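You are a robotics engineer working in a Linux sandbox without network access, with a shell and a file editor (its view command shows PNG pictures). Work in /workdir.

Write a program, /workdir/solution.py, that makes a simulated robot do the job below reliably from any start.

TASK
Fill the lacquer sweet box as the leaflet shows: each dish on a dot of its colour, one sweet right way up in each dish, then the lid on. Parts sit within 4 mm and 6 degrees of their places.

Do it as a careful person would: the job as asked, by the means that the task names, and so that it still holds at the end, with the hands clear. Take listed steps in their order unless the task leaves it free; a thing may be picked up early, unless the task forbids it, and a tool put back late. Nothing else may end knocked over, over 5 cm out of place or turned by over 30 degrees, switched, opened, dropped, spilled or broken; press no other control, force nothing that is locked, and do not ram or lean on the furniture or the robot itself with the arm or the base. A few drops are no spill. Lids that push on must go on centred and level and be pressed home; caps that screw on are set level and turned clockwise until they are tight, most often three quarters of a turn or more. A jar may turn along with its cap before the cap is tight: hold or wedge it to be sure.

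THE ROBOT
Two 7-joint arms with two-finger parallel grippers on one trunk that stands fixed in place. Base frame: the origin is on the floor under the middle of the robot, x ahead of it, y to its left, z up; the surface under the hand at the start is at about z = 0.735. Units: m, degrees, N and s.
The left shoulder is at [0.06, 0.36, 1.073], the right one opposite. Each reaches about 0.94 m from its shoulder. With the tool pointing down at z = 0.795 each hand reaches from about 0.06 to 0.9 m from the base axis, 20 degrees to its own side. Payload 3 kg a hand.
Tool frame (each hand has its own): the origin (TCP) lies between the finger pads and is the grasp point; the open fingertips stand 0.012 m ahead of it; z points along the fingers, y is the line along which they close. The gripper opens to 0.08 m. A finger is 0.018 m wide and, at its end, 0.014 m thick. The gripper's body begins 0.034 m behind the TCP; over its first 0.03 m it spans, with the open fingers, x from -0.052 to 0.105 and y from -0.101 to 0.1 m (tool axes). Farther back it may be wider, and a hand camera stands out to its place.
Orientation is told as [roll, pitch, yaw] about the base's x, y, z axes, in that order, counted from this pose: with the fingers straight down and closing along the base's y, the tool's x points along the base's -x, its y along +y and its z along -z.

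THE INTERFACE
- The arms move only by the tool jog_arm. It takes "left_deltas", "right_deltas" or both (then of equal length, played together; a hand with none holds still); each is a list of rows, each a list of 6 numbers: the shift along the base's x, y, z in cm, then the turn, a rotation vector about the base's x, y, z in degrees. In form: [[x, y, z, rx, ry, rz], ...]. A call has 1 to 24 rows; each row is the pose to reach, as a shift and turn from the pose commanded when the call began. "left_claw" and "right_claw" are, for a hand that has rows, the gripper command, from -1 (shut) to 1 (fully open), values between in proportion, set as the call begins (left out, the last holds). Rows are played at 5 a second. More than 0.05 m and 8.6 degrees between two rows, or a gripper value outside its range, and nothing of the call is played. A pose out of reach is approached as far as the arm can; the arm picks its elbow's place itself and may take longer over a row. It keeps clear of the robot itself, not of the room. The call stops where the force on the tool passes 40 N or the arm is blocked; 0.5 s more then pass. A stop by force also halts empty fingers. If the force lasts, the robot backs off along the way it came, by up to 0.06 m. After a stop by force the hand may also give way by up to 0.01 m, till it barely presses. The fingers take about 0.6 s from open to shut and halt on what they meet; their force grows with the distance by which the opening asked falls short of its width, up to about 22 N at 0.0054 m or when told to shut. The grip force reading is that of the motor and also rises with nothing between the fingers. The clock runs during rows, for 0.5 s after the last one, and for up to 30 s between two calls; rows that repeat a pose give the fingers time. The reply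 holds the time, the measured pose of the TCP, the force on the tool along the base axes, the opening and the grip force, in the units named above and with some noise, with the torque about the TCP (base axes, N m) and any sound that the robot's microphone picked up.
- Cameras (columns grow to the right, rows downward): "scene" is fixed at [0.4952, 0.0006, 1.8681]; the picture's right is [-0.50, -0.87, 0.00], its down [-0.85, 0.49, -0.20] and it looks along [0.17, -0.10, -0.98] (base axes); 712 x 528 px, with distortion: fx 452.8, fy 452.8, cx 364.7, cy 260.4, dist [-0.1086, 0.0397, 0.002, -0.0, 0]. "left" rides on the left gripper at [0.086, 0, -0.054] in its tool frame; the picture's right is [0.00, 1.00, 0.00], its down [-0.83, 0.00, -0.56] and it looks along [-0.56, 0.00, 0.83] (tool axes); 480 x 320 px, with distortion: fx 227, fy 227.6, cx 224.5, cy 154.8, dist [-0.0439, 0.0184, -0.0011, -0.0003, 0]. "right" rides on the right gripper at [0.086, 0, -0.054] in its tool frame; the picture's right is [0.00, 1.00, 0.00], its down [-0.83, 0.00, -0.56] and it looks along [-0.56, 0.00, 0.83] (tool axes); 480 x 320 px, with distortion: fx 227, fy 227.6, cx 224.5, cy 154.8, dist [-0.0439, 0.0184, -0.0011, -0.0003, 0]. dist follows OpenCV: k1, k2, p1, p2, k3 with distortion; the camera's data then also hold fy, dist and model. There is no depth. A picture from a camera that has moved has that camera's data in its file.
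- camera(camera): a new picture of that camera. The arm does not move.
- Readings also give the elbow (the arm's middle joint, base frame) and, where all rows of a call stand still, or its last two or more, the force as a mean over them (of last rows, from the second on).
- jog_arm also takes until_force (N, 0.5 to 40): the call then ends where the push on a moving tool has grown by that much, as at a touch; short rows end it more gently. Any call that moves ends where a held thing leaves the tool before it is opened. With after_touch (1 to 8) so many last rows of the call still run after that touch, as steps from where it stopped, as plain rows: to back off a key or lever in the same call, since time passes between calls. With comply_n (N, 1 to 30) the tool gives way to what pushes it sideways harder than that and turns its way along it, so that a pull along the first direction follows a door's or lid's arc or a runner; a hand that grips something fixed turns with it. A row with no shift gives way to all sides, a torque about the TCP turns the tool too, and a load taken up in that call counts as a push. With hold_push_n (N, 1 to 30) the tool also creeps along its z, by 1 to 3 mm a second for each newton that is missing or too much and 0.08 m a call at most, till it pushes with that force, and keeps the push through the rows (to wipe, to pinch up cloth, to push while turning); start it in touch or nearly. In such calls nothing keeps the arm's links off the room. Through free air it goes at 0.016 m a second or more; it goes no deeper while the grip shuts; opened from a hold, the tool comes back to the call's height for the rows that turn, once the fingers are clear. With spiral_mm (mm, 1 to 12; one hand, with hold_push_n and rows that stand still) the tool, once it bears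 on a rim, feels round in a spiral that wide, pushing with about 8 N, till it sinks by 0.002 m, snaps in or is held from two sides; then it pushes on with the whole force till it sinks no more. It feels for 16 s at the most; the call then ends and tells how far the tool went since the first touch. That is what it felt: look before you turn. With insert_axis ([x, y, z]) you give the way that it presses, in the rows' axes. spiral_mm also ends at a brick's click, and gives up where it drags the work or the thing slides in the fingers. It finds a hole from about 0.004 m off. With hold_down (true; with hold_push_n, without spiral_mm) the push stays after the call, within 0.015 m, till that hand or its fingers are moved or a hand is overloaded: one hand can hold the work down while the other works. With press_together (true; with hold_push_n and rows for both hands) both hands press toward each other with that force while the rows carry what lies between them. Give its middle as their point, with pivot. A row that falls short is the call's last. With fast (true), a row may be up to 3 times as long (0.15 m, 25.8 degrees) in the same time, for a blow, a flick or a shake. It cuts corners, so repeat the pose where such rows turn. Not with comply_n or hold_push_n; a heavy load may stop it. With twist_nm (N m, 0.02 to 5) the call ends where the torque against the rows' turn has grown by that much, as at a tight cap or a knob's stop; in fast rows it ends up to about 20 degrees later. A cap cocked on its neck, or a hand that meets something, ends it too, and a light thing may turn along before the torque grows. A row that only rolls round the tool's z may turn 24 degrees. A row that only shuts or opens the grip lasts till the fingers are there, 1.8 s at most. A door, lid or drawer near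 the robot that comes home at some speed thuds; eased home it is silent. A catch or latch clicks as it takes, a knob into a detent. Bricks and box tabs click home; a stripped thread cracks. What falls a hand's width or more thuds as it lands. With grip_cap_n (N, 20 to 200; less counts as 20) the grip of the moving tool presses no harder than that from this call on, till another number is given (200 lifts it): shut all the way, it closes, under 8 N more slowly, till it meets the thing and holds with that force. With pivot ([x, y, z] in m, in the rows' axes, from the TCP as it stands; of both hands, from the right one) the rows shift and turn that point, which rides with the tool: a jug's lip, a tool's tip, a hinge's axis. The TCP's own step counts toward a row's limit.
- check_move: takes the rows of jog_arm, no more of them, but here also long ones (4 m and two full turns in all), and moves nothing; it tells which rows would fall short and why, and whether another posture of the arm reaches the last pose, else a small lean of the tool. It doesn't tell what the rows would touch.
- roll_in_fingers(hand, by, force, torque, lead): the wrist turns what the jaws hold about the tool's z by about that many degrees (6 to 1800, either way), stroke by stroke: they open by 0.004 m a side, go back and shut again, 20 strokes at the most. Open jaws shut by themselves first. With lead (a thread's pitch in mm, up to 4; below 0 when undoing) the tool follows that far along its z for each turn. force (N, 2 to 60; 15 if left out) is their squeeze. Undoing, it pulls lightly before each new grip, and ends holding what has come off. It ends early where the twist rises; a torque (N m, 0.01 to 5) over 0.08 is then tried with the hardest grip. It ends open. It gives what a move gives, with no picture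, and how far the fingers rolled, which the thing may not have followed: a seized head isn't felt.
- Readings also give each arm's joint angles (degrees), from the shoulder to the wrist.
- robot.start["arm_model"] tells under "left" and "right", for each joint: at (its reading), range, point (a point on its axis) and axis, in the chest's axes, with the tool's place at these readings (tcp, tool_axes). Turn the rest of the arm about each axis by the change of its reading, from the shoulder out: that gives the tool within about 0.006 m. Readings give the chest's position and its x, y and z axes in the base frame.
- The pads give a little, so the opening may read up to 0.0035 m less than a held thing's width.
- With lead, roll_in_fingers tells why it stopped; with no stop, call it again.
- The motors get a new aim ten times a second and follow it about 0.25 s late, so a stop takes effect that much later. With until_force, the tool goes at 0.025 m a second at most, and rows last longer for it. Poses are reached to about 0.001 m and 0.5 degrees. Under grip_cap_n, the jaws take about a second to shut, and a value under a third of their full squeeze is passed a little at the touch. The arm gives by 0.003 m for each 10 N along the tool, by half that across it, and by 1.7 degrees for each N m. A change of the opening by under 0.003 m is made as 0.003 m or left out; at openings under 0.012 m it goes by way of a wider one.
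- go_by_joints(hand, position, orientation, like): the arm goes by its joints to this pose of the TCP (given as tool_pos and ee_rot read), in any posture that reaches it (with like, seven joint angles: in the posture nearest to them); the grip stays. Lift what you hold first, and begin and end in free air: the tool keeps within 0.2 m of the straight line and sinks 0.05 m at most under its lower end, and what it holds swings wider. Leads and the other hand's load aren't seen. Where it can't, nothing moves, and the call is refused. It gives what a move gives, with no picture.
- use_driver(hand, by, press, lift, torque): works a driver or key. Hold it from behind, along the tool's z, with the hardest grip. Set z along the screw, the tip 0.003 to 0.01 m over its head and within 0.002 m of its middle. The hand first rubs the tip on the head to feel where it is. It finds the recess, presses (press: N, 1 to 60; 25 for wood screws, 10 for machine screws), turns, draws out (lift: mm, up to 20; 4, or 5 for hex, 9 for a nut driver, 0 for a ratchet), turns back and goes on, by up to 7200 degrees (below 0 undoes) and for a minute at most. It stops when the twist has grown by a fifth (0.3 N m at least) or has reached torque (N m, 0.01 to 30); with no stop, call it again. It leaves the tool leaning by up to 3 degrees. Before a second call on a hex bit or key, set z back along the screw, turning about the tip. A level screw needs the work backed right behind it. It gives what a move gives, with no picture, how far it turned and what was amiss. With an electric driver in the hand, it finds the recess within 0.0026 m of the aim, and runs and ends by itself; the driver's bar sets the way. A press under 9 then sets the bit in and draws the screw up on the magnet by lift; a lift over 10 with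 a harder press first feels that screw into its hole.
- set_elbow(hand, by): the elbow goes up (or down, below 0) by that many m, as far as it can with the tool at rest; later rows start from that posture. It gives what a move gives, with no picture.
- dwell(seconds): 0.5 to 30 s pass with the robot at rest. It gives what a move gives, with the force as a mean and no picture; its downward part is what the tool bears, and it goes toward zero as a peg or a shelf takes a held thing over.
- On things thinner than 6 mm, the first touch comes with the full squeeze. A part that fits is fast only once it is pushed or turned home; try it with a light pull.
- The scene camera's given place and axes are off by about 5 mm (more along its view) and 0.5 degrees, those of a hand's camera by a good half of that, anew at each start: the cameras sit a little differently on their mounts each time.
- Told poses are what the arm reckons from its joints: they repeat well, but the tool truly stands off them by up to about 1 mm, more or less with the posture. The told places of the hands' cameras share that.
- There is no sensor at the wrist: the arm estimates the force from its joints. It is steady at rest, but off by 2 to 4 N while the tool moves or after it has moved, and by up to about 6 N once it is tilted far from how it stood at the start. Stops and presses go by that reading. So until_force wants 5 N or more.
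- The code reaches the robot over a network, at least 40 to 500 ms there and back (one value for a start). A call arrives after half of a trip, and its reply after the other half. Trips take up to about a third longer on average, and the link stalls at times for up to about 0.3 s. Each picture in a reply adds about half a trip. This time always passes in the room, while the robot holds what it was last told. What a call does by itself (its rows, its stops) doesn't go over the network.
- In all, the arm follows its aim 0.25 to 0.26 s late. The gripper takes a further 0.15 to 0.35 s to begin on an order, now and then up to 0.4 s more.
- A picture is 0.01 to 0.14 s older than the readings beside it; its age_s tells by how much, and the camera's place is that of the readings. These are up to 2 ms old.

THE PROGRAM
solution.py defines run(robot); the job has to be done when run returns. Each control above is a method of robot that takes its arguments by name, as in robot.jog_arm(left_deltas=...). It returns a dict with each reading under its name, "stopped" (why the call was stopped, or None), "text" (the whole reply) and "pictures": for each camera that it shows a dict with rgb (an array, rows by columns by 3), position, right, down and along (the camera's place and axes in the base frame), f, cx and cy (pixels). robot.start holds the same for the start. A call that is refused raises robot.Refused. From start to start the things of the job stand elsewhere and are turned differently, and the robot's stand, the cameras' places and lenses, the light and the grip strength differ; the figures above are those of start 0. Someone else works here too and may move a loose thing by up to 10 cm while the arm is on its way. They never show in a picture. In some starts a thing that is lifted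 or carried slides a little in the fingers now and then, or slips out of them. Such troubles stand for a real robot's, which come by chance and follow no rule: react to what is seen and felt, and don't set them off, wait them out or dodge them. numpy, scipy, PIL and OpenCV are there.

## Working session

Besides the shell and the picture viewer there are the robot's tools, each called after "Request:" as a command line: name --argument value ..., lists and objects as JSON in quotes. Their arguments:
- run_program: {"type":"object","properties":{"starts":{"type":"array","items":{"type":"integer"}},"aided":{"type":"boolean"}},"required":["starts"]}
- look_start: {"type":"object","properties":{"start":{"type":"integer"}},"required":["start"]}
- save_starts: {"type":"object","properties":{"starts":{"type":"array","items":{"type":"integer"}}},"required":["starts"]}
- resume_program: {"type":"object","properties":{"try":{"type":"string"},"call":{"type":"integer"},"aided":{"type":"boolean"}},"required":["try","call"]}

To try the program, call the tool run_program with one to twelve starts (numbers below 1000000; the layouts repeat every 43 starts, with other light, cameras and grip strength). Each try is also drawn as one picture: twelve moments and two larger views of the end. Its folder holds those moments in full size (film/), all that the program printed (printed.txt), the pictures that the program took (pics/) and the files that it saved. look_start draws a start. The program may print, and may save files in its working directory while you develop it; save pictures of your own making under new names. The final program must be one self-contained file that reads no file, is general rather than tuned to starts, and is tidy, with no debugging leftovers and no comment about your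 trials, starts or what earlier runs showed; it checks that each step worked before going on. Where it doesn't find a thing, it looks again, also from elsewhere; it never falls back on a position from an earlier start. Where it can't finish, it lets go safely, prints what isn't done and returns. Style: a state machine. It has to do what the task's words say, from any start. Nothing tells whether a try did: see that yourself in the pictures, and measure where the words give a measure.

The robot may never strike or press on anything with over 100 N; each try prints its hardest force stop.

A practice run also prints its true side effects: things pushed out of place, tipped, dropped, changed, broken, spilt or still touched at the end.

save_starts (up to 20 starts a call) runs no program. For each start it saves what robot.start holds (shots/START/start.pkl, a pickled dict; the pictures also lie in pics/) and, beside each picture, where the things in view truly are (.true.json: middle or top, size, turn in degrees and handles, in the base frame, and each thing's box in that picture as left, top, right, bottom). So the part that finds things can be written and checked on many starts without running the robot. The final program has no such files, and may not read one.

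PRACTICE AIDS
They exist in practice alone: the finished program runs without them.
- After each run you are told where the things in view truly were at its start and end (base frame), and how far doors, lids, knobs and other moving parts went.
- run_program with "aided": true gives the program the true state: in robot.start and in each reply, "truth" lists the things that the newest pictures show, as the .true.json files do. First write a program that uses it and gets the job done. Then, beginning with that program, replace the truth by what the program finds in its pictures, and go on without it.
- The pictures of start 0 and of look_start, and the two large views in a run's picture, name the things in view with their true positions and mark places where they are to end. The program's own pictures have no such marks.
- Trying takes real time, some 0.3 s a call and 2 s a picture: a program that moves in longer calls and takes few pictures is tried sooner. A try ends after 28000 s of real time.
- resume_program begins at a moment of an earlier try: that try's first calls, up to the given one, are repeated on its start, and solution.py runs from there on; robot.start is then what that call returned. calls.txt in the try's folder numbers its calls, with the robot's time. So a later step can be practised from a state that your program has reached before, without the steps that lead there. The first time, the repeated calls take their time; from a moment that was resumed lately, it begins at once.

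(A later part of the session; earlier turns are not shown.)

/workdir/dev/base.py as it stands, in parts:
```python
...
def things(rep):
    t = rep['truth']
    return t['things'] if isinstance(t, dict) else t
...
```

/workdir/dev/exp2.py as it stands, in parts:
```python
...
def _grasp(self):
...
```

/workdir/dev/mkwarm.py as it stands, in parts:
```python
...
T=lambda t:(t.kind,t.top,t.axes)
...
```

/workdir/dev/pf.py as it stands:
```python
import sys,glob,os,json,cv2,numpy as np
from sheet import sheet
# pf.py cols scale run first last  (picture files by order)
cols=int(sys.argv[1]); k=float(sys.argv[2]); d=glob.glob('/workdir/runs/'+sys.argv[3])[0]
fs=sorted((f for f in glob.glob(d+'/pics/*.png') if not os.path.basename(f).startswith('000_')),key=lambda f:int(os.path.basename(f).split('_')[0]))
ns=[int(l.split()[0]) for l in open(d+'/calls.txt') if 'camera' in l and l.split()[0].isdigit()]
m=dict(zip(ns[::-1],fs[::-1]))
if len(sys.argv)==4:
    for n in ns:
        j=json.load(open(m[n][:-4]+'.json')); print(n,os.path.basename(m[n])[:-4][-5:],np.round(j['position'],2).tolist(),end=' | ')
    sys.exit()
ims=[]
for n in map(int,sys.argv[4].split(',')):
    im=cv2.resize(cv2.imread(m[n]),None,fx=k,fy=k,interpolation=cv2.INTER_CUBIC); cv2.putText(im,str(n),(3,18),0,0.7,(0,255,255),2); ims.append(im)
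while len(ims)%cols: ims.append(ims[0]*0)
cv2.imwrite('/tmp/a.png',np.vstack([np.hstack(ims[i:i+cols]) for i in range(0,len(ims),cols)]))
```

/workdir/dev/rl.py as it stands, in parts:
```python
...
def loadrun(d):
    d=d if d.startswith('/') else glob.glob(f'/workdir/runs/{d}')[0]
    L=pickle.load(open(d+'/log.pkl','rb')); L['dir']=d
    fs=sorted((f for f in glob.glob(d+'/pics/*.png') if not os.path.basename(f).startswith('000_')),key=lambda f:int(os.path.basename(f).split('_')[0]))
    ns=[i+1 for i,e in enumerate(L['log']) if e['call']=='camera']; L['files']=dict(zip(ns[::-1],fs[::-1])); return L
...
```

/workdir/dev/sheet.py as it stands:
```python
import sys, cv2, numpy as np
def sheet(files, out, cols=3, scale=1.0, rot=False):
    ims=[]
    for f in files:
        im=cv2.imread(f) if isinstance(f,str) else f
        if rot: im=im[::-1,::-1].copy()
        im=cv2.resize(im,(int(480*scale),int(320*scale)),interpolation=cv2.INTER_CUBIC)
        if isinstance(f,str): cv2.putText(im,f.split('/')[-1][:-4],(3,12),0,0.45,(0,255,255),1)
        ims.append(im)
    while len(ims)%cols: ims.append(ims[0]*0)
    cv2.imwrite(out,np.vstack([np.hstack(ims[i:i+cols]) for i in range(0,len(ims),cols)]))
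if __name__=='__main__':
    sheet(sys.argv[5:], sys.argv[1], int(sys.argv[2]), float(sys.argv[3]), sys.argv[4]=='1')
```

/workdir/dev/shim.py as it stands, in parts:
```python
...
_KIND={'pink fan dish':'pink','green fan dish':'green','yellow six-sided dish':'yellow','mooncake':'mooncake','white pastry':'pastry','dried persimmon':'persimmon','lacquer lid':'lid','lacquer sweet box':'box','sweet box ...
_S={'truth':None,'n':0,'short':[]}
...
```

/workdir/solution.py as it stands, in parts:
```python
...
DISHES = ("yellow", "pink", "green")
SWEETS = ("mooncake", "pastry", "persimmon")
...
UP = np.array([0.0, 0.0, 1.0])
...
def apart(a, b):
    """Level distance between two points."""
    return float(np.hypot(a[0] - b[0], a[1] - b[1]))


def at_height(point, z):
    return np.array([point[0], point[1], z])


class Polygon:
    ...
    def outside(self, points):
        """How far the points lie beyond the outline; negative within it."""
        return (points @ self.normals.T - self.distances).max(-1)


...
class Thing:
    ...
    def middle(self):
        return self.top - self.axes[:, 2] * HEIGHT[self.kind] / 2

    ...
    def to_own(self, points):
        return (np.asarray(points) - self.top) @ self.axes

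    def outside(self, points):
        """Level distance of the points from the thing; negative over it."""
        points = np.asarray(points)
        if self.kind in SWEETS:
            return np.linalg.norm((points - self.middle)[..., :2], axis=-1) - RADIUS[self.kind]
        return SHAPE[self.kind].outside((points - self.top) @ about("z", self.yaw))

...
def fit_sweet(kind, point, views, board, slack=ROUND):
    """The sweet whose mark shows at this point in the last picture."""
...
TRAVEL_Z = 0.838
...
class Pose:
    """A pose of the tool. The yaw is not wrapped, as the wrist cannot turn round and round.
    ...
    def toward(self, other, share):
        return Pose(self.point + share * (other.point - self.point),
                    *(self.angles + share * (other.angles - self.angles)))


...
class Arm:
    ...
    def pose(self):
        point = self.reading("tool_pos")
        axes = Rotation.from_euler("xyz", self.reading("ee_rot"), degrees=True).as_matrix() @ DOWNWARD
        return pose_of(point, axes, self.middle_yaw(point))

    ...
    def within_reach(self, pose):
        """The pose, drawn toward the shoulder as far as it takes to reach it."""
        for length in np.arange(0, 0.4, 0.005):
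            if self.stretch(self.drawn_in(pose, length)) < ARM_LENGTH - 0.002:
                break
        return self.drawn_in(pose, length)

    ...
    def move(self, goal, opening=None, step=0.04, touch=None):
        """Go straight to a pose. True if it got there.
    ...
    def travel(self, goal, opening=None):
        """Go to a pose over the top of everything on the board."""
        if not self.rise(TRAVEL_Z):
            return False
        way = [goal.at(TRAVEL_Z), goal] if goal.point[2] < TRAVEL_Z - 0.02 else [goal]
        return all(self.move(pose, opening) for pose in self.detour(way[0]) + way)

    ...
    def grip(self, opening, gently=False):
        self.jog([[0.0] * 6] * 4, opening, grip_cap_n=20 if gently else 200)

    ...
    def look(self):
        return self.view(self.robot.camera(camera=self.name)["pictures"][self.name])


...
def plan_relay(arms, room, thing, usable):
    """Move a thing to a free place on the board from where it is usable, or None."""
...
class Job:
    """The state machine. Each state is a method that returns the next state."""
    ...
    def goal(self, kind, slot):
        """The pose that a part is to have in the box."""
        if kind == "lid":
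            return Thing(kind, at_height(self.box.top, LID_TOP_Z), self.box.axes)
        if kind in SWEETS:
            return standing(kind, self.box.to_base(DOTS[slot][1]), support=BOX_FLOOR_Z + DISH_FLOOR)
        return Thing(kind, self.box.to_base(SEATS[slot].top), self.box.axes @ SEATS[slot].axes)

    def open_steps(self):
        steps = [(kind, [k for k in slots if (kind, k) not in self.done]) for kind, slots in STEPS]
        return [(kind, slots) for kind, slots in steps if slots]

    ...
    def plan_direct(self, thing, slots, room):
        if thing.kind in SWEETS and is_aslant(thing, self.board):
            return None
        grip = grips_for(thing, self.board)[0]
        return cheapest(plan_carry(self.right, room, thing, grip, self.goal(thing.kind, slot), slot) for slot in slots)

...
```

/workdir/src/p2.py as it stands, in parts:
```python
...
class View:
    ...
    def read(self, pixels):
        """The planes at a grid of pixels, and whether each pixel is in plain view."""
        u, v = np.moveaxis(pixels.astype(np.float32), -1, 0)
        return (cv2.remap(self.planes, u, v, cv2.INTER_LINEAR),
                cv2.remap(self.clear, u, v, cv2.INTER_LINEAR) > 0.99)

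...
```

View /tmp/a.png

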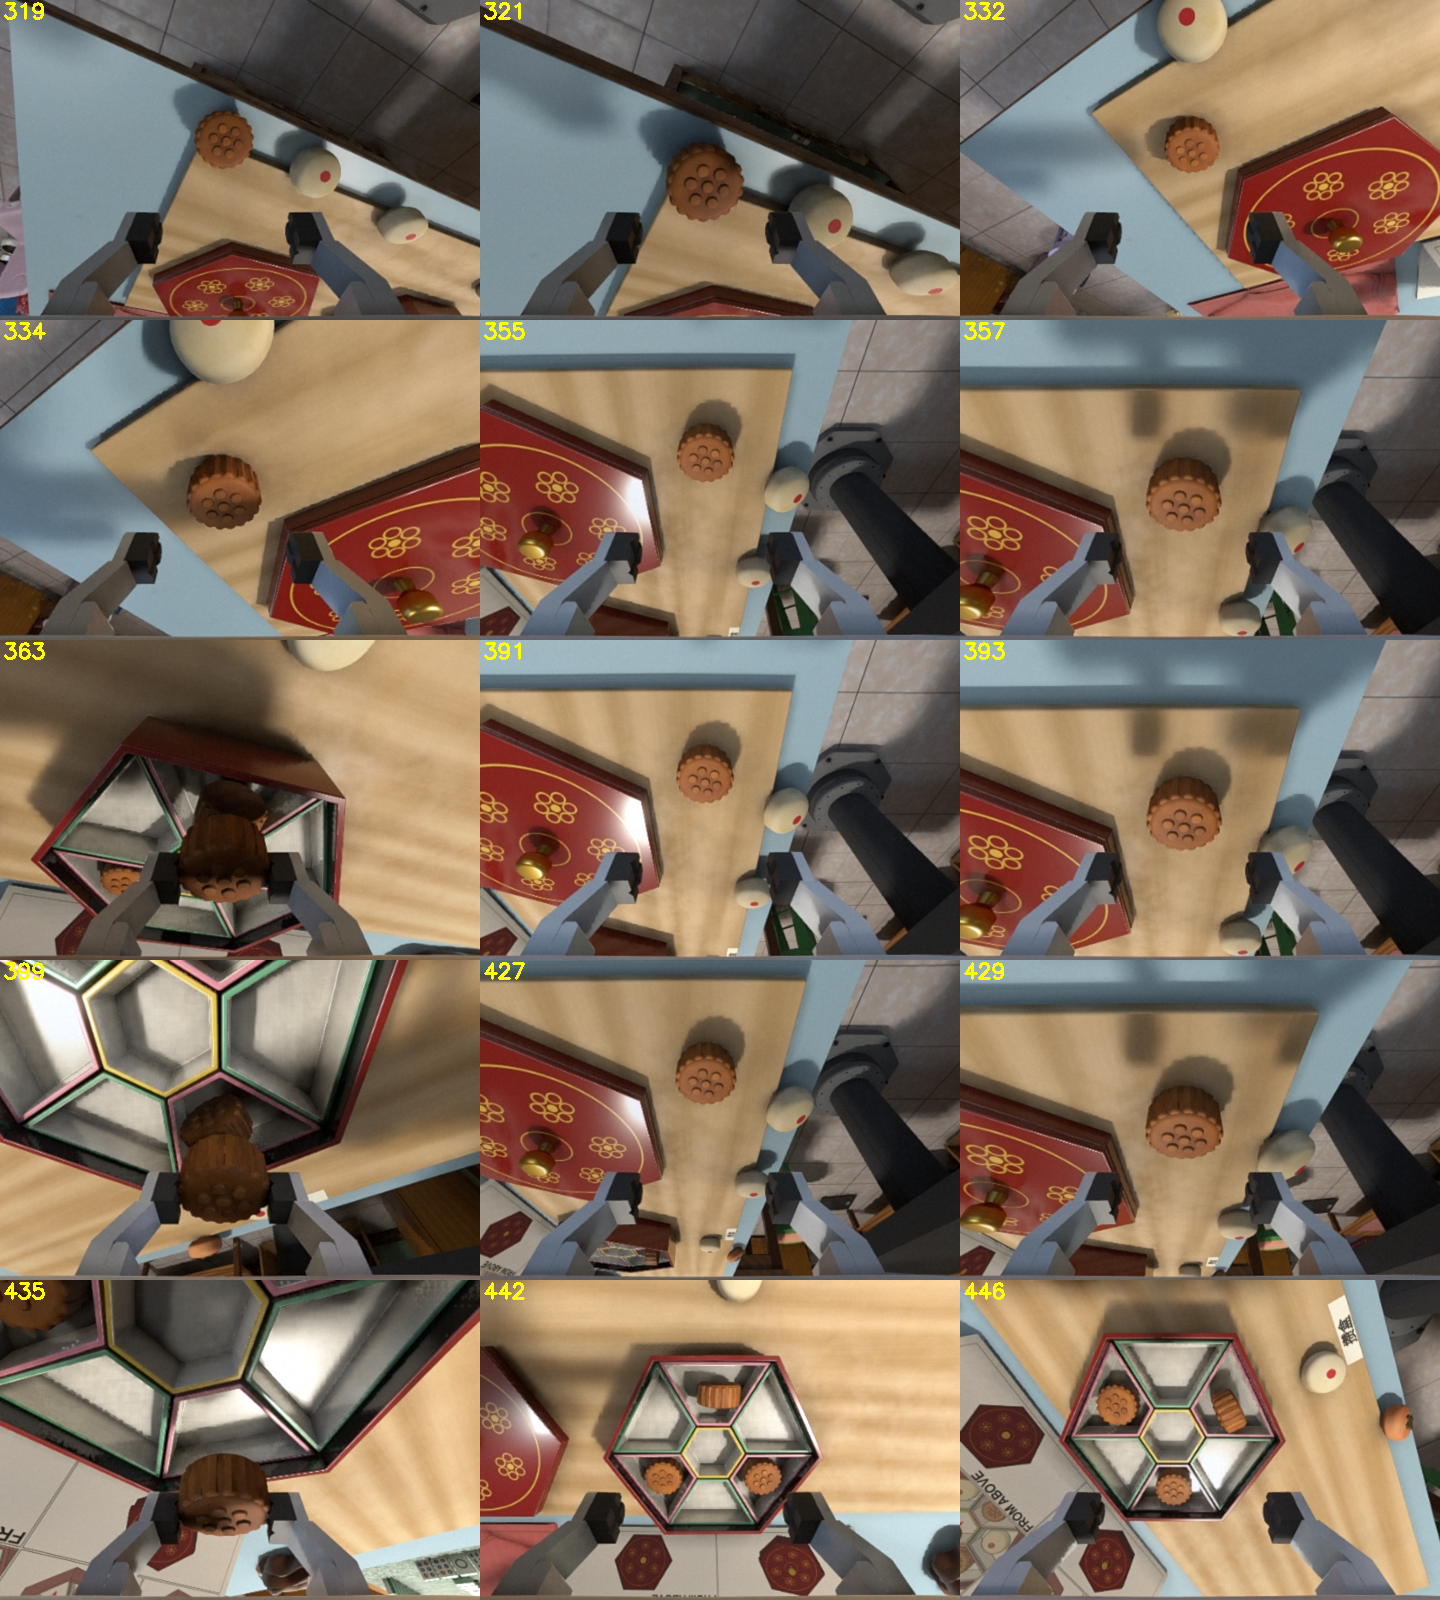

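```bash
cd /workdir/dev; python pf.py 3 1 037_start4310 | tr '|' '\n' | awk '$1>235 && $1<303' | tr '\n' '|'; echo;  sed -n '250,280p' ../runs/037_start4310/calls.txt | tr '\n' '|'; cat ../runs/037_start4310/printed.txt
```

```text
 241 right [0.85, -0.06, 0.9] | 250 right [0.7, -0.14, 1.01] | 252 right [0.58, -0.24, 0.91] | 254 right [0.58, -0.24, 0.86] | 261 right [0.65, -0.15, 0.89] | 262 right [0.65, -0.15, 0.89] | 269 right [0.51, 0.17, 1.05] | 271 right [0.57, -0.01, 1.05] | 273 right [0.57, -0.28, 1.05] | 275 right [0.57, -0.55, 1.05] | 277 right [0.68, -0.49, 1.04] | 279 right [0.68, -0.15, 1.04] | 281 right [0.62, 0.05, 1.04] | 283 right [0.59, 0.15, 1.02] | 285 right [0.7, -0.14, 1.01] | 287 right [0.47, -0.21, 0.9] | 289 right [0.47, -0.21, 0.85] | 300 right [0.62, -0.31, 0.91] | 302 right [0.63, -0.31, 0.86] |
250 464.7 s camera|251 468.5 s jog_arm|252 468.6 s camera|253 469.9 s jog_arm|254 470.0 s camera|255 471.3 s jog_arm|256 473.5 s jog_arm|257 476.1 s jog_arm|258 477.7 s jog_arm|259 479.3 s jog_arm|260 480.3 s jog_arm|261 480.4 s camera|262 480.5 s camera|263 481.6 s jog_arm|264 483.3 s jog_arm|265 485.5 s jog_arm|266 487.3 s jog_arm|267 488.5 s jog_arm|268 491.5 s jog_arm|269 491.6 s camera|270 493.4 s jog_arm|271 493.5 s camera|272 495.9 s jog_arm|273 496.0 s camera|274 498.4 s jog_arm|275 498.5 s camera|276 500.2 s jog_arm|277 500.3 s camera|278 503.1 s jog_arm|279 503.2 s camera|280 505.4 s jog_arm|setback: the sweet and the box don't show together
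setback: the persimmon part lies otherwise than thought
setback: no mooncake part is in sight
setback: the sweet does not go down
setback: the sweet does not go down
setback: not in place: [('mooncake', 4)]
not done: 1 x mooncake
not done: 3 x pastry
not done: 1 x persimmon
not done: 1 x lid
```

```bash
cd /workdir/dev; python pf.py 2 1 037_start4310 254,261,285,287
```

```text
(no output)
```

View /tmp/a.png

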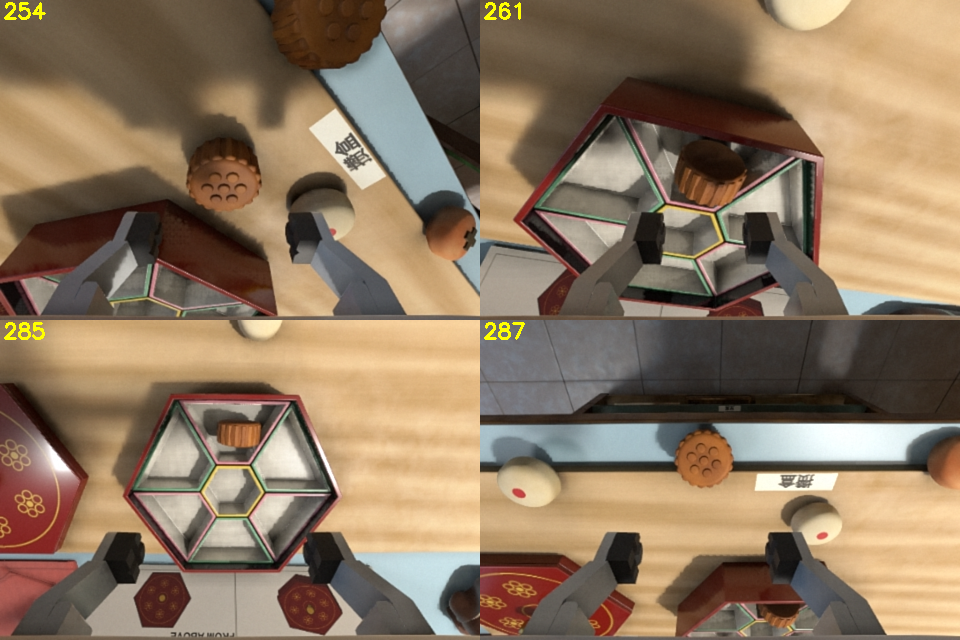

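```bash
cd /workdir/dev; cat drops.py; cat inject.py; cat mkwarm.py warm.py; ls ../runs | cut -c1-3 | sort | uniq -c | tr '\n' ' '; python - <<'EOF'
from rl import *
L=loadrun('036_start0'); T=L['start']['truth']; print(type(T)); T=T['things'] if isinstance(T,dict) else T
print([q for q in T if 'moon' in q['name']][:2])
EOF
```

```text
from ov import *
import collections
K={'mooncake':'mooncake','dried persimmon':'persimmon','white pastry':'pastry'}
D=collections.defaultdict(list)
for d in sorted(sum((glob.glob('/workdir/runs/'+a) for a in sys.argv[1:]),[])):
    if not os.path.exists(d+'/log.pkl'): continue
    L=loadrun(d); log=L['log']
    for i,e in enumerate(log):
        if e['call']!='jog_arm' or 'right_claw' not in e['kw'] or 'reply' not in e or i<5: continue
        r=e['reply']; prev=log[i-1].get('reply',{})
        if np.abs(e['kw']['right_deltas']).max()>0 or not 0.79<r['right_tool_pos'][2]<0.80 or not 0.037<prev.get('right_opening',0)<0.045 or e['kw']['right_claw']<0.1: continue
        a=[j for j in range(i-1,i-8,-1) if log[j]['call']=='camera']; b=[j for j in range(i+1,min(i+9,len(log))) if log[j]['call']=='camera']
        if not a or not b or not log[a[0]]['reply'].get('truth'): continue
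        s=state_at(L,a[0]); p=np.array(r['right_tool_pos'])
        near=lambda T,p:min((t for t in T if t['name'] in K),key=lambda t:apart(t['centre'],p),default=None)
        h=near(log[a[0]]['reply']['truth'],s['right_tool_pos']); f=near(log[b[0]]['reply']['truth'],p)
        if not h or not f or apart(f['centre'],p)>0.02: continue
        tool=Rotation.from_euler('xyz',r['right_ee_rot'],degrees=True).as_matrix()@DOWNWARD
        start=np.array(h['centre'])-s['right_tool_pos']+p
        v=(np.array(f['centre'])-start)*[1000,1000,0]
        D[K[h['name']]].append((v@unit(tool[:,1]*[1,1,0]),v@unit(tool[:,0]*[1,1,0]),os.path.basename(d),i+1,prev['right_opening'],prev['right_finger_force'],r['right_opening'],h['tilt'],r['right_ee_rot'][:2],round((start[2]-f['centre'][2])*1000)))
for k,v in D.items():
    a=np.array([x[:2] for x in v]); print(k,len(v),'mean',a.mean(0),'sd',a.std(0))
    for x in sorted(v,key=lambda x:-np.hypot(*x[:2]))[:7]: print('   ',np.round(x[:2],1),*x[2:])


_aim=aim; _rng=np.random.default_rng()
def aim(pose,held,goal):
    p=_aim(pose,held,goal)
    return p.shifted((0.0037 if held.kind=='persimmon' else 0.005)*heading(_rng.uniform(0,360))) if held.kind in SWEETS else p
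_tid=top_in_dish
def top_in_dish(goal,view):
    t=_tid(goal,view)
    if _sys._getframe(1).f_code.co_name=='centre_sweet': print('   offset',np.round(1000*(t-goal.top)[:2],1).tolist(),_desc(replace(goal,top=t)))
    return t
# usage: mkwarm.py run call state  -> /tmp/warm.pkl
from rl import *
import io,contextlib
L=loadrun(sys.argv[1]); n=int(sys.argv[2])
code=open(L['dir']+'/solution.py').read().split('# ======== dev shim')[0]; exec(code)
r=Replay(L,n); j=Job(r)
try:
    with contextlib.redirect_stdout(io.StringIO()): j.run()
except Stop as e: print('stop',e,r.n)
T=lambda t:(t.kind,t.top,t.axes)
c=j.carry
W=dict(start=r.start,readings={k:v for k,v in j.right.readings.items() if k!='pictures'},mount=j.right.mount,box=T(j.box),board=T(j.board),loose=[T(t) for t in j.loose],done=j.done,busy=j.busy.name,tried=[(p.point,p.yaw,p.pitch,p.roll) for p in j.tried],state=sys.argv[3],
  carry=c and (T(c.thing),(c.place.point,c.place.yaw,c.place.pitch,c.place.roll),T(c.goal),c.slot),extra=sys.argv[4] if len(sys.argv)>4 else '')
pickle.dump(W,open('/tmp/warm.pkl','wb')); print(sorted(j.done),[t.kind for t in j.loose],W['carry'] and W['carry'][1:])


def _run(robot):
    W=_pickle.load(open('/tmp/warm.pkl','rb')); type(robot).start=W['start']
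    j=Job(robot); j.right.readings.update(W['readings']); j.right.mount=W['mount']; j.right.calibrated=True
    j.box=Thing(*W['box']); j.board=Thing(*W['board']); j.loose=[Thing(*t) for t in W['loose']]; j.done=W['done']; j.busy=getattr(j,W['busy']); j.tried=[Pose(*p) for p in W['tried']]
    if W['carry']: t,p,g,s=W['carry']; j.carry=Carry(j.right,Thing(*t),None,0,Pose(*p),Thing(*g),s,0)
    j.locate_box=getattr(j,W['state'])
    exec(open('/tmp/warm_extra.py').read(),globals(),dict(j=j,robot=robot))
    j.run()
      1 004       1 005       1 006       1 007       1 008       1 009       6 010       4 011       4 012       4 013       6 014       3 015      12 016       1 017       1 018       1 019       1 020       5 021      12 022       6 023       1 024       8 025      12 026       1 027      12 028       1 029       2 030       1 031       1 032       1 033       1 034       1 035      12 036      12 037 <class 'list'>
[{'name': 'mooncake', 'centre': [0.585, -0.368, 0.759], 'size': [0.042, 0.042, 0.024], 'yaw': 12.0, 'tilt': 0, 'foot_top_z': [0.747, 0.771]}, {'name': 'mooncake', 'centre': [0.638, -0.669, 0.747], 'size': [0.042, 0.042, 0.024], 'yaw': -49.0, 'tilt': 0, 'foot_top_z': [0.735, 0.759]}]
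```

```bash
cd /workdir/dev; cat > slips.py <<'EOF'
from rl import *
import re
for d in sorted(sum((glob.glob('/workdir/runs/'+a) for a in sys.argv[1:]),[])):
    if not os.path.exists(d+'/log.pkl'): continue
    L=loadrun(d); log=L['log']; out=open(d+'/out.txt').read().split('\n')
    # setbacks that tell of a lost part
    last=0
    for k,l in enumerate(out):
        m=re.match(r'(\d+) ',l)
        if m: last=int(m.group(1))
        if l.startswith('setback') and ('fingers' in l and 'met' not in l or 'show' in l):
            g=[i for i in range(last-1,last-14,-1) if log[i]['call']=='jog_arm' and np.abs(log[i]['kw'].get('right_deltas',log[i]['kw'].get('left_deltas'))).max()==0]
            if not g: continue
            g=g[0]; h='right' if 'right_deltas' in log[g]['kw'] else 'left'; t0=log[g]['reply']['clock']; p0=np.array(log[g]['reply'][h+'_tool_pos'])
            ev=[(round(e['reply']['clock']-t0,1),np.round(np.array(e['reply'][h+'_tool_pos'])-p0,2).tolist(),e['reply'][h+'_finger_force'],'L' if 'left the tool' in (e['reply'].get('stopped') or '') else '') for e in log[g:last] if e['call']=='jog_arm']
            print(os.path.basename(d),l[9:34],[ (a,b[2],round(float(np.hypot(b[0],b[1])),2),c,s) for a,b,c,s in ev][:4])
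EOF
python slips.py '026*' '028*' '036*' '025*' '022*' '023*'
```

```text
022_start2 the pastry part is not in [(0.0, 0.0, 0.0, 2.7, 'L'), (2.0, 0.08, 0.0, 0.1, '')]
022_start25 the pastry part is not in [(0.0, 0.0, 0.0, 10.9, 'L'), (1.8, 0.07, 0.0, 0.0, '')]
022_start33 the pastry part is not in [(0.0, 0.0, 0.0, 11.2, 'L'), (1.7, 0.07, 0.0, 0.0, '')]
022_start35 the pastry part is not in [(0.0, 0.0, 0.0, 2.3, 'L'), (1.6, 0.08, 0.0, 2.1, '')]
022_start4 the pastry part is not in [(0.0, 0.0, 0.0, 16.3, 'L'), (1.6, 0.07, 0.0, 0.0, '')]
022_start42 the mooncake part is not  [(0.0, 0.0, 0.0, 7.6, ''), (1.7, 0.07, 0.0, 0.0, 'L'), (2.9, 0.07, 0.0, 0.0, '')]
022_start42 the pastry part is not in [(0.0, 0.0, 0.0, 3.5, 'L'), (1.8, 0.07, 0.0, 0.0, '')]
022_start5 the pastry part is not in [(0.0, 0.0, 0.0, 16.0, 'L'), (1.6, 0.07, 0.0, 0.1, '')]
022_start6 the pastry part is not in [(0.0, 0.0, 0.0, 10.0, 'L'), (1.6, 0.07, 0.0, 0.0, '')]
022_start6 the pastry part is not in [(0.0, 0.0, 0.0, 8.4, 'L'), (1.8, 0.08, 0.0, 0.2, '')]
022_start6 the pastry part is not in [(0.0, 0.0, 0.0, 9.2, 'L'), (1.6, 0.08, 0.0, 0.2, '')]
022_start6 the pastry part is not in [(0.0, 0.0, 0.0, 9.7, 'L'), (1.6, 0.08, 0.0, 0.1, '')]
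026_start10 the mooncake part is not  [(0.0, 0.0, 0.0, 8.3, ''), (1.7, 0.07, 0.0, 8.6, '')]
026_start10 the pastry part is not in [(0.0, 0.0, 0.0, 2.2, 'L'), (1.6, 0.07, 0.0, 0.1, '')]
026_start10 the pastry part is not in [(0.0, 0.0, 0.0, 9.9, 'L'), (1.7, 0.07, 0.0, 0.0, '')]
026_start10 the sweet and the box don [(0.0, 0.0, 0.0, 0.9, 'L'), (1.7, 0.07, 0.0, 1.5, ''), (5.2, 0.07, 0.43, 1.7, '')]
026_start12 the pastry part is not in [(0.0, 0.0, 0.0, 1.3, 'L'), (1.8, 0.08, 0.0, 1.0, '')]
026_start12 the pastry part is not in [(0.0, 0.0, 0.0, 8.9, 'L'), (1.8, 0.07, 0.0, 0.1, '')]
026_start15 the pastry part is not in [(0.0, 0.0, 0.0, 10.7, 'L'), (1.8, 0.07, 0.0, 0.0, '')]
026_start18 the pastry part is not in [(0.0, 0.0, 0.0, 0.1, ''), (1.7, 0.07, 0.0, 0.1, '')]
026_start18 the pastry part is not in [(0.0, 0.0, 0.0, 0.5, ''), (1.4, 0.07, 0.0, 0.1, 'L'), (2.6, 0.08, 0.0, 0.0, '')]
026_start18 the pastry part is not in [(0.0, 0.0, 0.0, 1.3, ''), (1.7, 0.08, 0.0, 0.8, '')]
026_start27 the green part is not in  [(0.0, 0.0, 0.0, 0.1, '')]
026_start27 the green part is not in  [(0.0, 0.0, 0.0, 0.0, '')]
026_start27 the dish and the box don' [(0.0, 0.0, 0.0, 0.1, ''), (1.3, 0.06, 0.0, 0.0, ''), (2.4, 0.06, 0.03, 0.0, ''), (7.1, 0.06, 0.15, 0.1, '')]
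026_start3 the dish and the box don' [(0.0, 0.0, 0.0, 0.1, ''), (1.7, 0.06, 0.0, 0.1, ''), (3.0, 0.06, 0.03, 0.1, ''), (7.7, 0.06, 0.22, 0.1, '')]
026_start36 the pastry part is not in [(0.0, 0.0, 0.0, 8.9, 'L'), (1.6, 0.07, 0.0, 0.0, '')]
026_start40 the pastry part is not in [(0.0, 0.0, 0.0, 0.9, ''), (1.0, 0.04, 0.0, 0.0, 'L'), (2.4, 0.08, 0.0, 0.1, '')]
028_start20 the mooncake part is not  [(0.0, 0.0, 0.0, 7.1, ''), (1.6, 0.08, 0.0, 0.2, 'L'), (2.7, 0.08, 0.0, 0.0, '')]
028_start20 the pastry part is not in [(0.0, 0.0, 0.0, 9.9, 'L'), (1.6, 0.07, 0.0, 0.2, '')]
028_start21 the pastry part is not in [(0.0, 0.0, 0.0, 3.6, 'L'), (1.6, 0.08, 0.0, 0.0, '')]
028_start22 the pastry part is not in [(0.0, 0.0, 0.0, 11.5, 'L'), (1.7, 0.07, 0.0, 0.0, '')]
028_start23 the dish and the box don' [(0.0, 0.0, 0.0, 0.1, ''), (1.4, 0.06, 0.0, 0.1, ''), (3.4, 0.06, 0.22, 0.1, ''), (4.5, 0.05, 0.22, 0.1, '')]
028_start23 the pastry part is not in [(0.0, 0.0, 0.0, 12.0, 'L'), (1.6, 0.07, 0.0, 0.1, '')]
028_start23 the pastry part is not in [(0.0, 0.0, 0.0, 0.7, ''), (1.5, 0.07, 0.0, 0.1, '')]
028_start23 the persimmon part is not [(0.0, 0.0, 0.0, 22.2, 'L'), (1.6, 0.07, 0.0, 0.0, '')]
028_start24 the pastry part is not in [(0.0, 0.0, 0.0, 9.7, 'L'), (2.4, 0.07, 0.0, 0.1, '')]
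028_start24 the pastry part is not in [(0.0, 0.0, 0.0, 8.7, 'L'), (1.7, 0.07, 0.0, 0.2, '')]
028_start24 the pastry part is not in [(0.0, 0.0, 0.0, 8.7, 'L'), (1.8, 0.07, 0.0, 0.1, '')]
028_start24 the pastry part is not in [(0.0, 0.0, 0.0, 9.2, 'L'), (1.7, 0.07, 0.0, 0.1, '')]
028_start24 the pastry part is not in [(0.0, 0.0, 0.0, 8.8, 'L'), (1.6, 0.07, 0.0, 0.1, '')]
028_start26 the pastry part is not in [(0.0, 0.0, 0.0, 0.2, 'L'), (1.8, 0.08, 0.0, 0.0, '')]
028_start26 the pastry part is not in [(0.0, 0.0, 0.0, 0.2, ''), (1.6, 0.08, 0.0, 0.0, '')]
028_start26 the pastry part is not in [(0.0, 0.0, 0.0, 0.1, ''), (1.6, 0.08, 0.0, 0.1, '')]
028_start26 the pastry part is not in [(0.0, 0.0, 0.0, 0.1, ''), (1.6, 0.08, 0.0, 0.1, '')]
028_start26 the pastry part is not in [(0.0, 0.0, 0.0, 0.0, ''), (1.6, 0.08, 0.0, 0.0, '')]
028_start26 the pastry part is not in [(0.0, 0.0, 0.0, 0.1, ''), (1.6, 0.08, 0.0, 0.1, '')]
028_start27 the pastry part is not in [(0.0, 0.0, 0.0, 11.1, 'L'), (1.6, 0.07, 0.0, 0.0, '')]
028_start29 the sweet and the box don [(0.0, 0.0, 0.0, 9.7, ''), (1.7, 0.07, 0.0, 9.2, ''), (3.0, 0.07, 0.12, 0.1, 'L'), (4.7, 0.07, 0.25, 0.2, '')]
028_start29 the persimmon part is not [(0.0, 0.0, 0.0, 7.4, ''), (1.6, 0.07, 0.0, 0.0, 'L'), (2.7, 0.07, 0.0, 0.1, '')]
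028_start3 the mooncake part is not  [(0.0, 0.0, 0.0, 9.0, ''), (1.5, 0.07, 0.0, 0.0, 'L'), (2.6, 0.07, 0.0, 0.0, '')]
028_start3 the mooncake part is not  [(0.0, 0.0, 0.0, 8.7, ''), (1.7, 0.07, 0.0, 0.0, 'L'), (2.8, 0.07, 0.0, 0.1, '')]
028_start32 the pastry part is not in [(0.0, 0.0, 0.0, 10.2, 'L'), (2.6, 0.08, 0.0, 0.0, '')]
036_start0 the pastry part is not in [(0.0, 0.0, 0.0, 10.0, 'L'), (1.6, 0.07, 0.0, 0.1, '')]
036_start0 the pastry part is not in [(0.0, 0.0, 0.0, 9.5, 'L'), (1.6, 0.07, 0.0, 0.1, '')]
036_start0 the pastry part is not in [(0.0, 0.0, 0.0, 9.6, 'L'), (1.6, 0.07, 0.0, 0.1, '')]
036_start22 the mooncake part left th [(0.0, 0.0, 0.0, 5.7, ''), (1.7, 0.08, 0.0, 6.0, ''), (4.1, 0.08, 0.08, 0.1, 'L'), (5.2, 0.08, 0.08, 0.0, '')]
036_start22 the pastry part is not in [(0.0, 0.0, 0.0, 3.8, 'L'), (1.7, 0.07, 0.0, 0.0, '')]
036_start23 the pastry part is not in [(0.0, 0.0, 0.0, 12.1, 'L'), (1.6, 0.07, 0.0, 0.1, '')]
036_start23 the pastry part is not in [(0.0, 0.0, 0.0, 0.1, ''), (1.6, 0.07, 0.0, 0.1, '')]
036_start23 the pastry part is not in [(0.0, 0.0, 0.0, 12.3, 'L'), (1.5, 0.07, 0.0, 0.0, '')]
036_start26 the pastry part is not in [(0.0, 0.0, 0.0, 10.8, 'L'), (1.6, 0.07, 0.0, 0.1, '')]
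036_start37 the pastry part is not in [(0.0, 0.0, 0.0, 3.4, 'L'), (1.6, 0.07, 0.0, 0.1, '')]
036_start37 the pastry part is not in [(0.0, 0.0, 0.0, 11.4, 'L'), (1.7, 0.07, 0.0, 0.1, '')]
036_start38 the pastry part is not in [(0.0, 0.0, 0.0, 3.3, 'L'), (1.7, 0.07, 0.0, 0.0, '')]
036_start41 the green part is not in  [(0.0, 0.0, 0.0, 23.0, ''), (1.6, 0.07, 0.0, 18.1, 'L'), (2.6, 0.07, 0.0, 17.7, '')]
036_start41 the pastry part is not in [(0.0, 0.0, 0.0, 9.1, 'L'), (1.7, 0.08, 0.0, 0.1, '')]
036_start41 the lid part is not in th [(0.0, 0.0, 0.0, 22.9, ''), (1.3, 0.06, 0.0, 18.1, 'L'), (2.4, 0.06, 0.0, 18.1, '')]
036_start66 the pastry part is not in [(0.0, 0.0, 0.0, 12.5, 'L'), (1.8, 0.07, 0.0, 0.1, '')]
```

```bash
cd /workdir/dev; cat > dropexp.py <<'EOF'


_rng=np.random.default_rng(); _N={}
_choose=Job.choose; _grasp=Job.grasp
def _truth(kind,p):
    c=[q for q in (_S['truth'] or []) if _KIND.get(q['name'])==kind and 'centre' in q and not any(apart(q['centre'],o)<0.004 for o in _S.setdefault('known',[]))]
    return min(c,key=lambda q:apart(q['centre'],p),default=None)
def choose(self):
    if self.open_steps()[0][0] in DISHES: return _choose(self)
    self.setbacks=0
    if _S['n']>900: return self.finish
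    room=self.room(); things=[t for t in self.loose if t.kind in SWEETS and _N.get(id(t),0)<6]
    things.sort(key=lambda t:_N.get(id(t),0)+_rng.uniform())
    for t in things:
        c=self.plan_direct(t,[int(_rng.integers(7))],room) or plan_relay([self.right],room,t,lambda m:True)
        if c:
            _N[id(t)]=_N.get(id(t),0)+1; self.carry=c; _S.setdefault('keep',[]).append(t); return self.approach
    return self.finish
def grasp(self):
    c=self.carry; t=c.thing; p0=t.middle.copy(); was=t.tilt
    r=_grasp(self)
    if r not in (self.set_down,self.drop_sweet): return r
    arm=c.arm; self.tried=[]
    if _N[id(t)]<=1 or (c.slot is None and _N[id(t)]<4):
        mode='lift'; pose=arm.pose.at(TRAVEL_Z-_rng.uniform(0,0.025))
    else:
        mode='box'; goal=(c.place if c.slot is not None else replace(c.place,point=self.goal('pastry',int(_rng.integers(7))).top)).at(TRAVEL_Z)
        d=apart(goal.point,arm.pose.point); pose=arm.pose.toward(goal,max(0,1-_rng.uniform(0,0.09)/d))
    arm.move(pose); arm.grip(0.06); self.held=None
    _S['known']=[o for o in _S.get('known',[]) if apart(o,p0)>0.006]
    at=pose.point; arm.travel(arm.within_reach(Pose(at_height(self.box.top if mode=='box' else at,0.93),0,-15)),0.08); arm.look()
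    q=_truth(t.kind,at); n=_S['n']
    print('DROP',mode,t.kind,f'was tilt {was:.0f} over {self.board.outside(p0)*1000:.0f} at',np.round(at,3).tolist(),'box',np.round(self.box.to_own(at)[:2],3).tolist(),'->',q and (q['centre'],np.round(self.box.to_own(q['centre'])[:2],3).tolist(),q['tilt']),'call',n)
    if q:
        inbox=self.box.outside(q['centre'])<0.005
        if inbox: _S['known'].append(q['centre'])
        if q['tilt']>45 or (inbox and q['tilt']>5):
            _S['known'].append(q['centre'])
            for yaw,z in ((70,0.93),(-70,0.93),(140,0.88),(0,0.86)):
                arm.travel(arm.within_reach(Pose(at_height(q['centre'],z),yaw,-10)),0.08); arm.look()
        elif not inbox:
            new=fit_sweet(t.kind,np.array(q['centre'])+(0.012*UP if t.kind=='pastry' else 0),[arm.look()],self.board)
            t.top,t.axes=new.top,new.axes; self.loose.append(t)
    return self.choose
Job.choose=choose; Job.grasp=grasp
EOF
cd ..; cat src/p[1-9].py dev/shim.py dev/dropexp.py > solution.py; python -c "import ast;ast.parse(open('/workdir/solution.py').read())"
```

```text
(no output)
```

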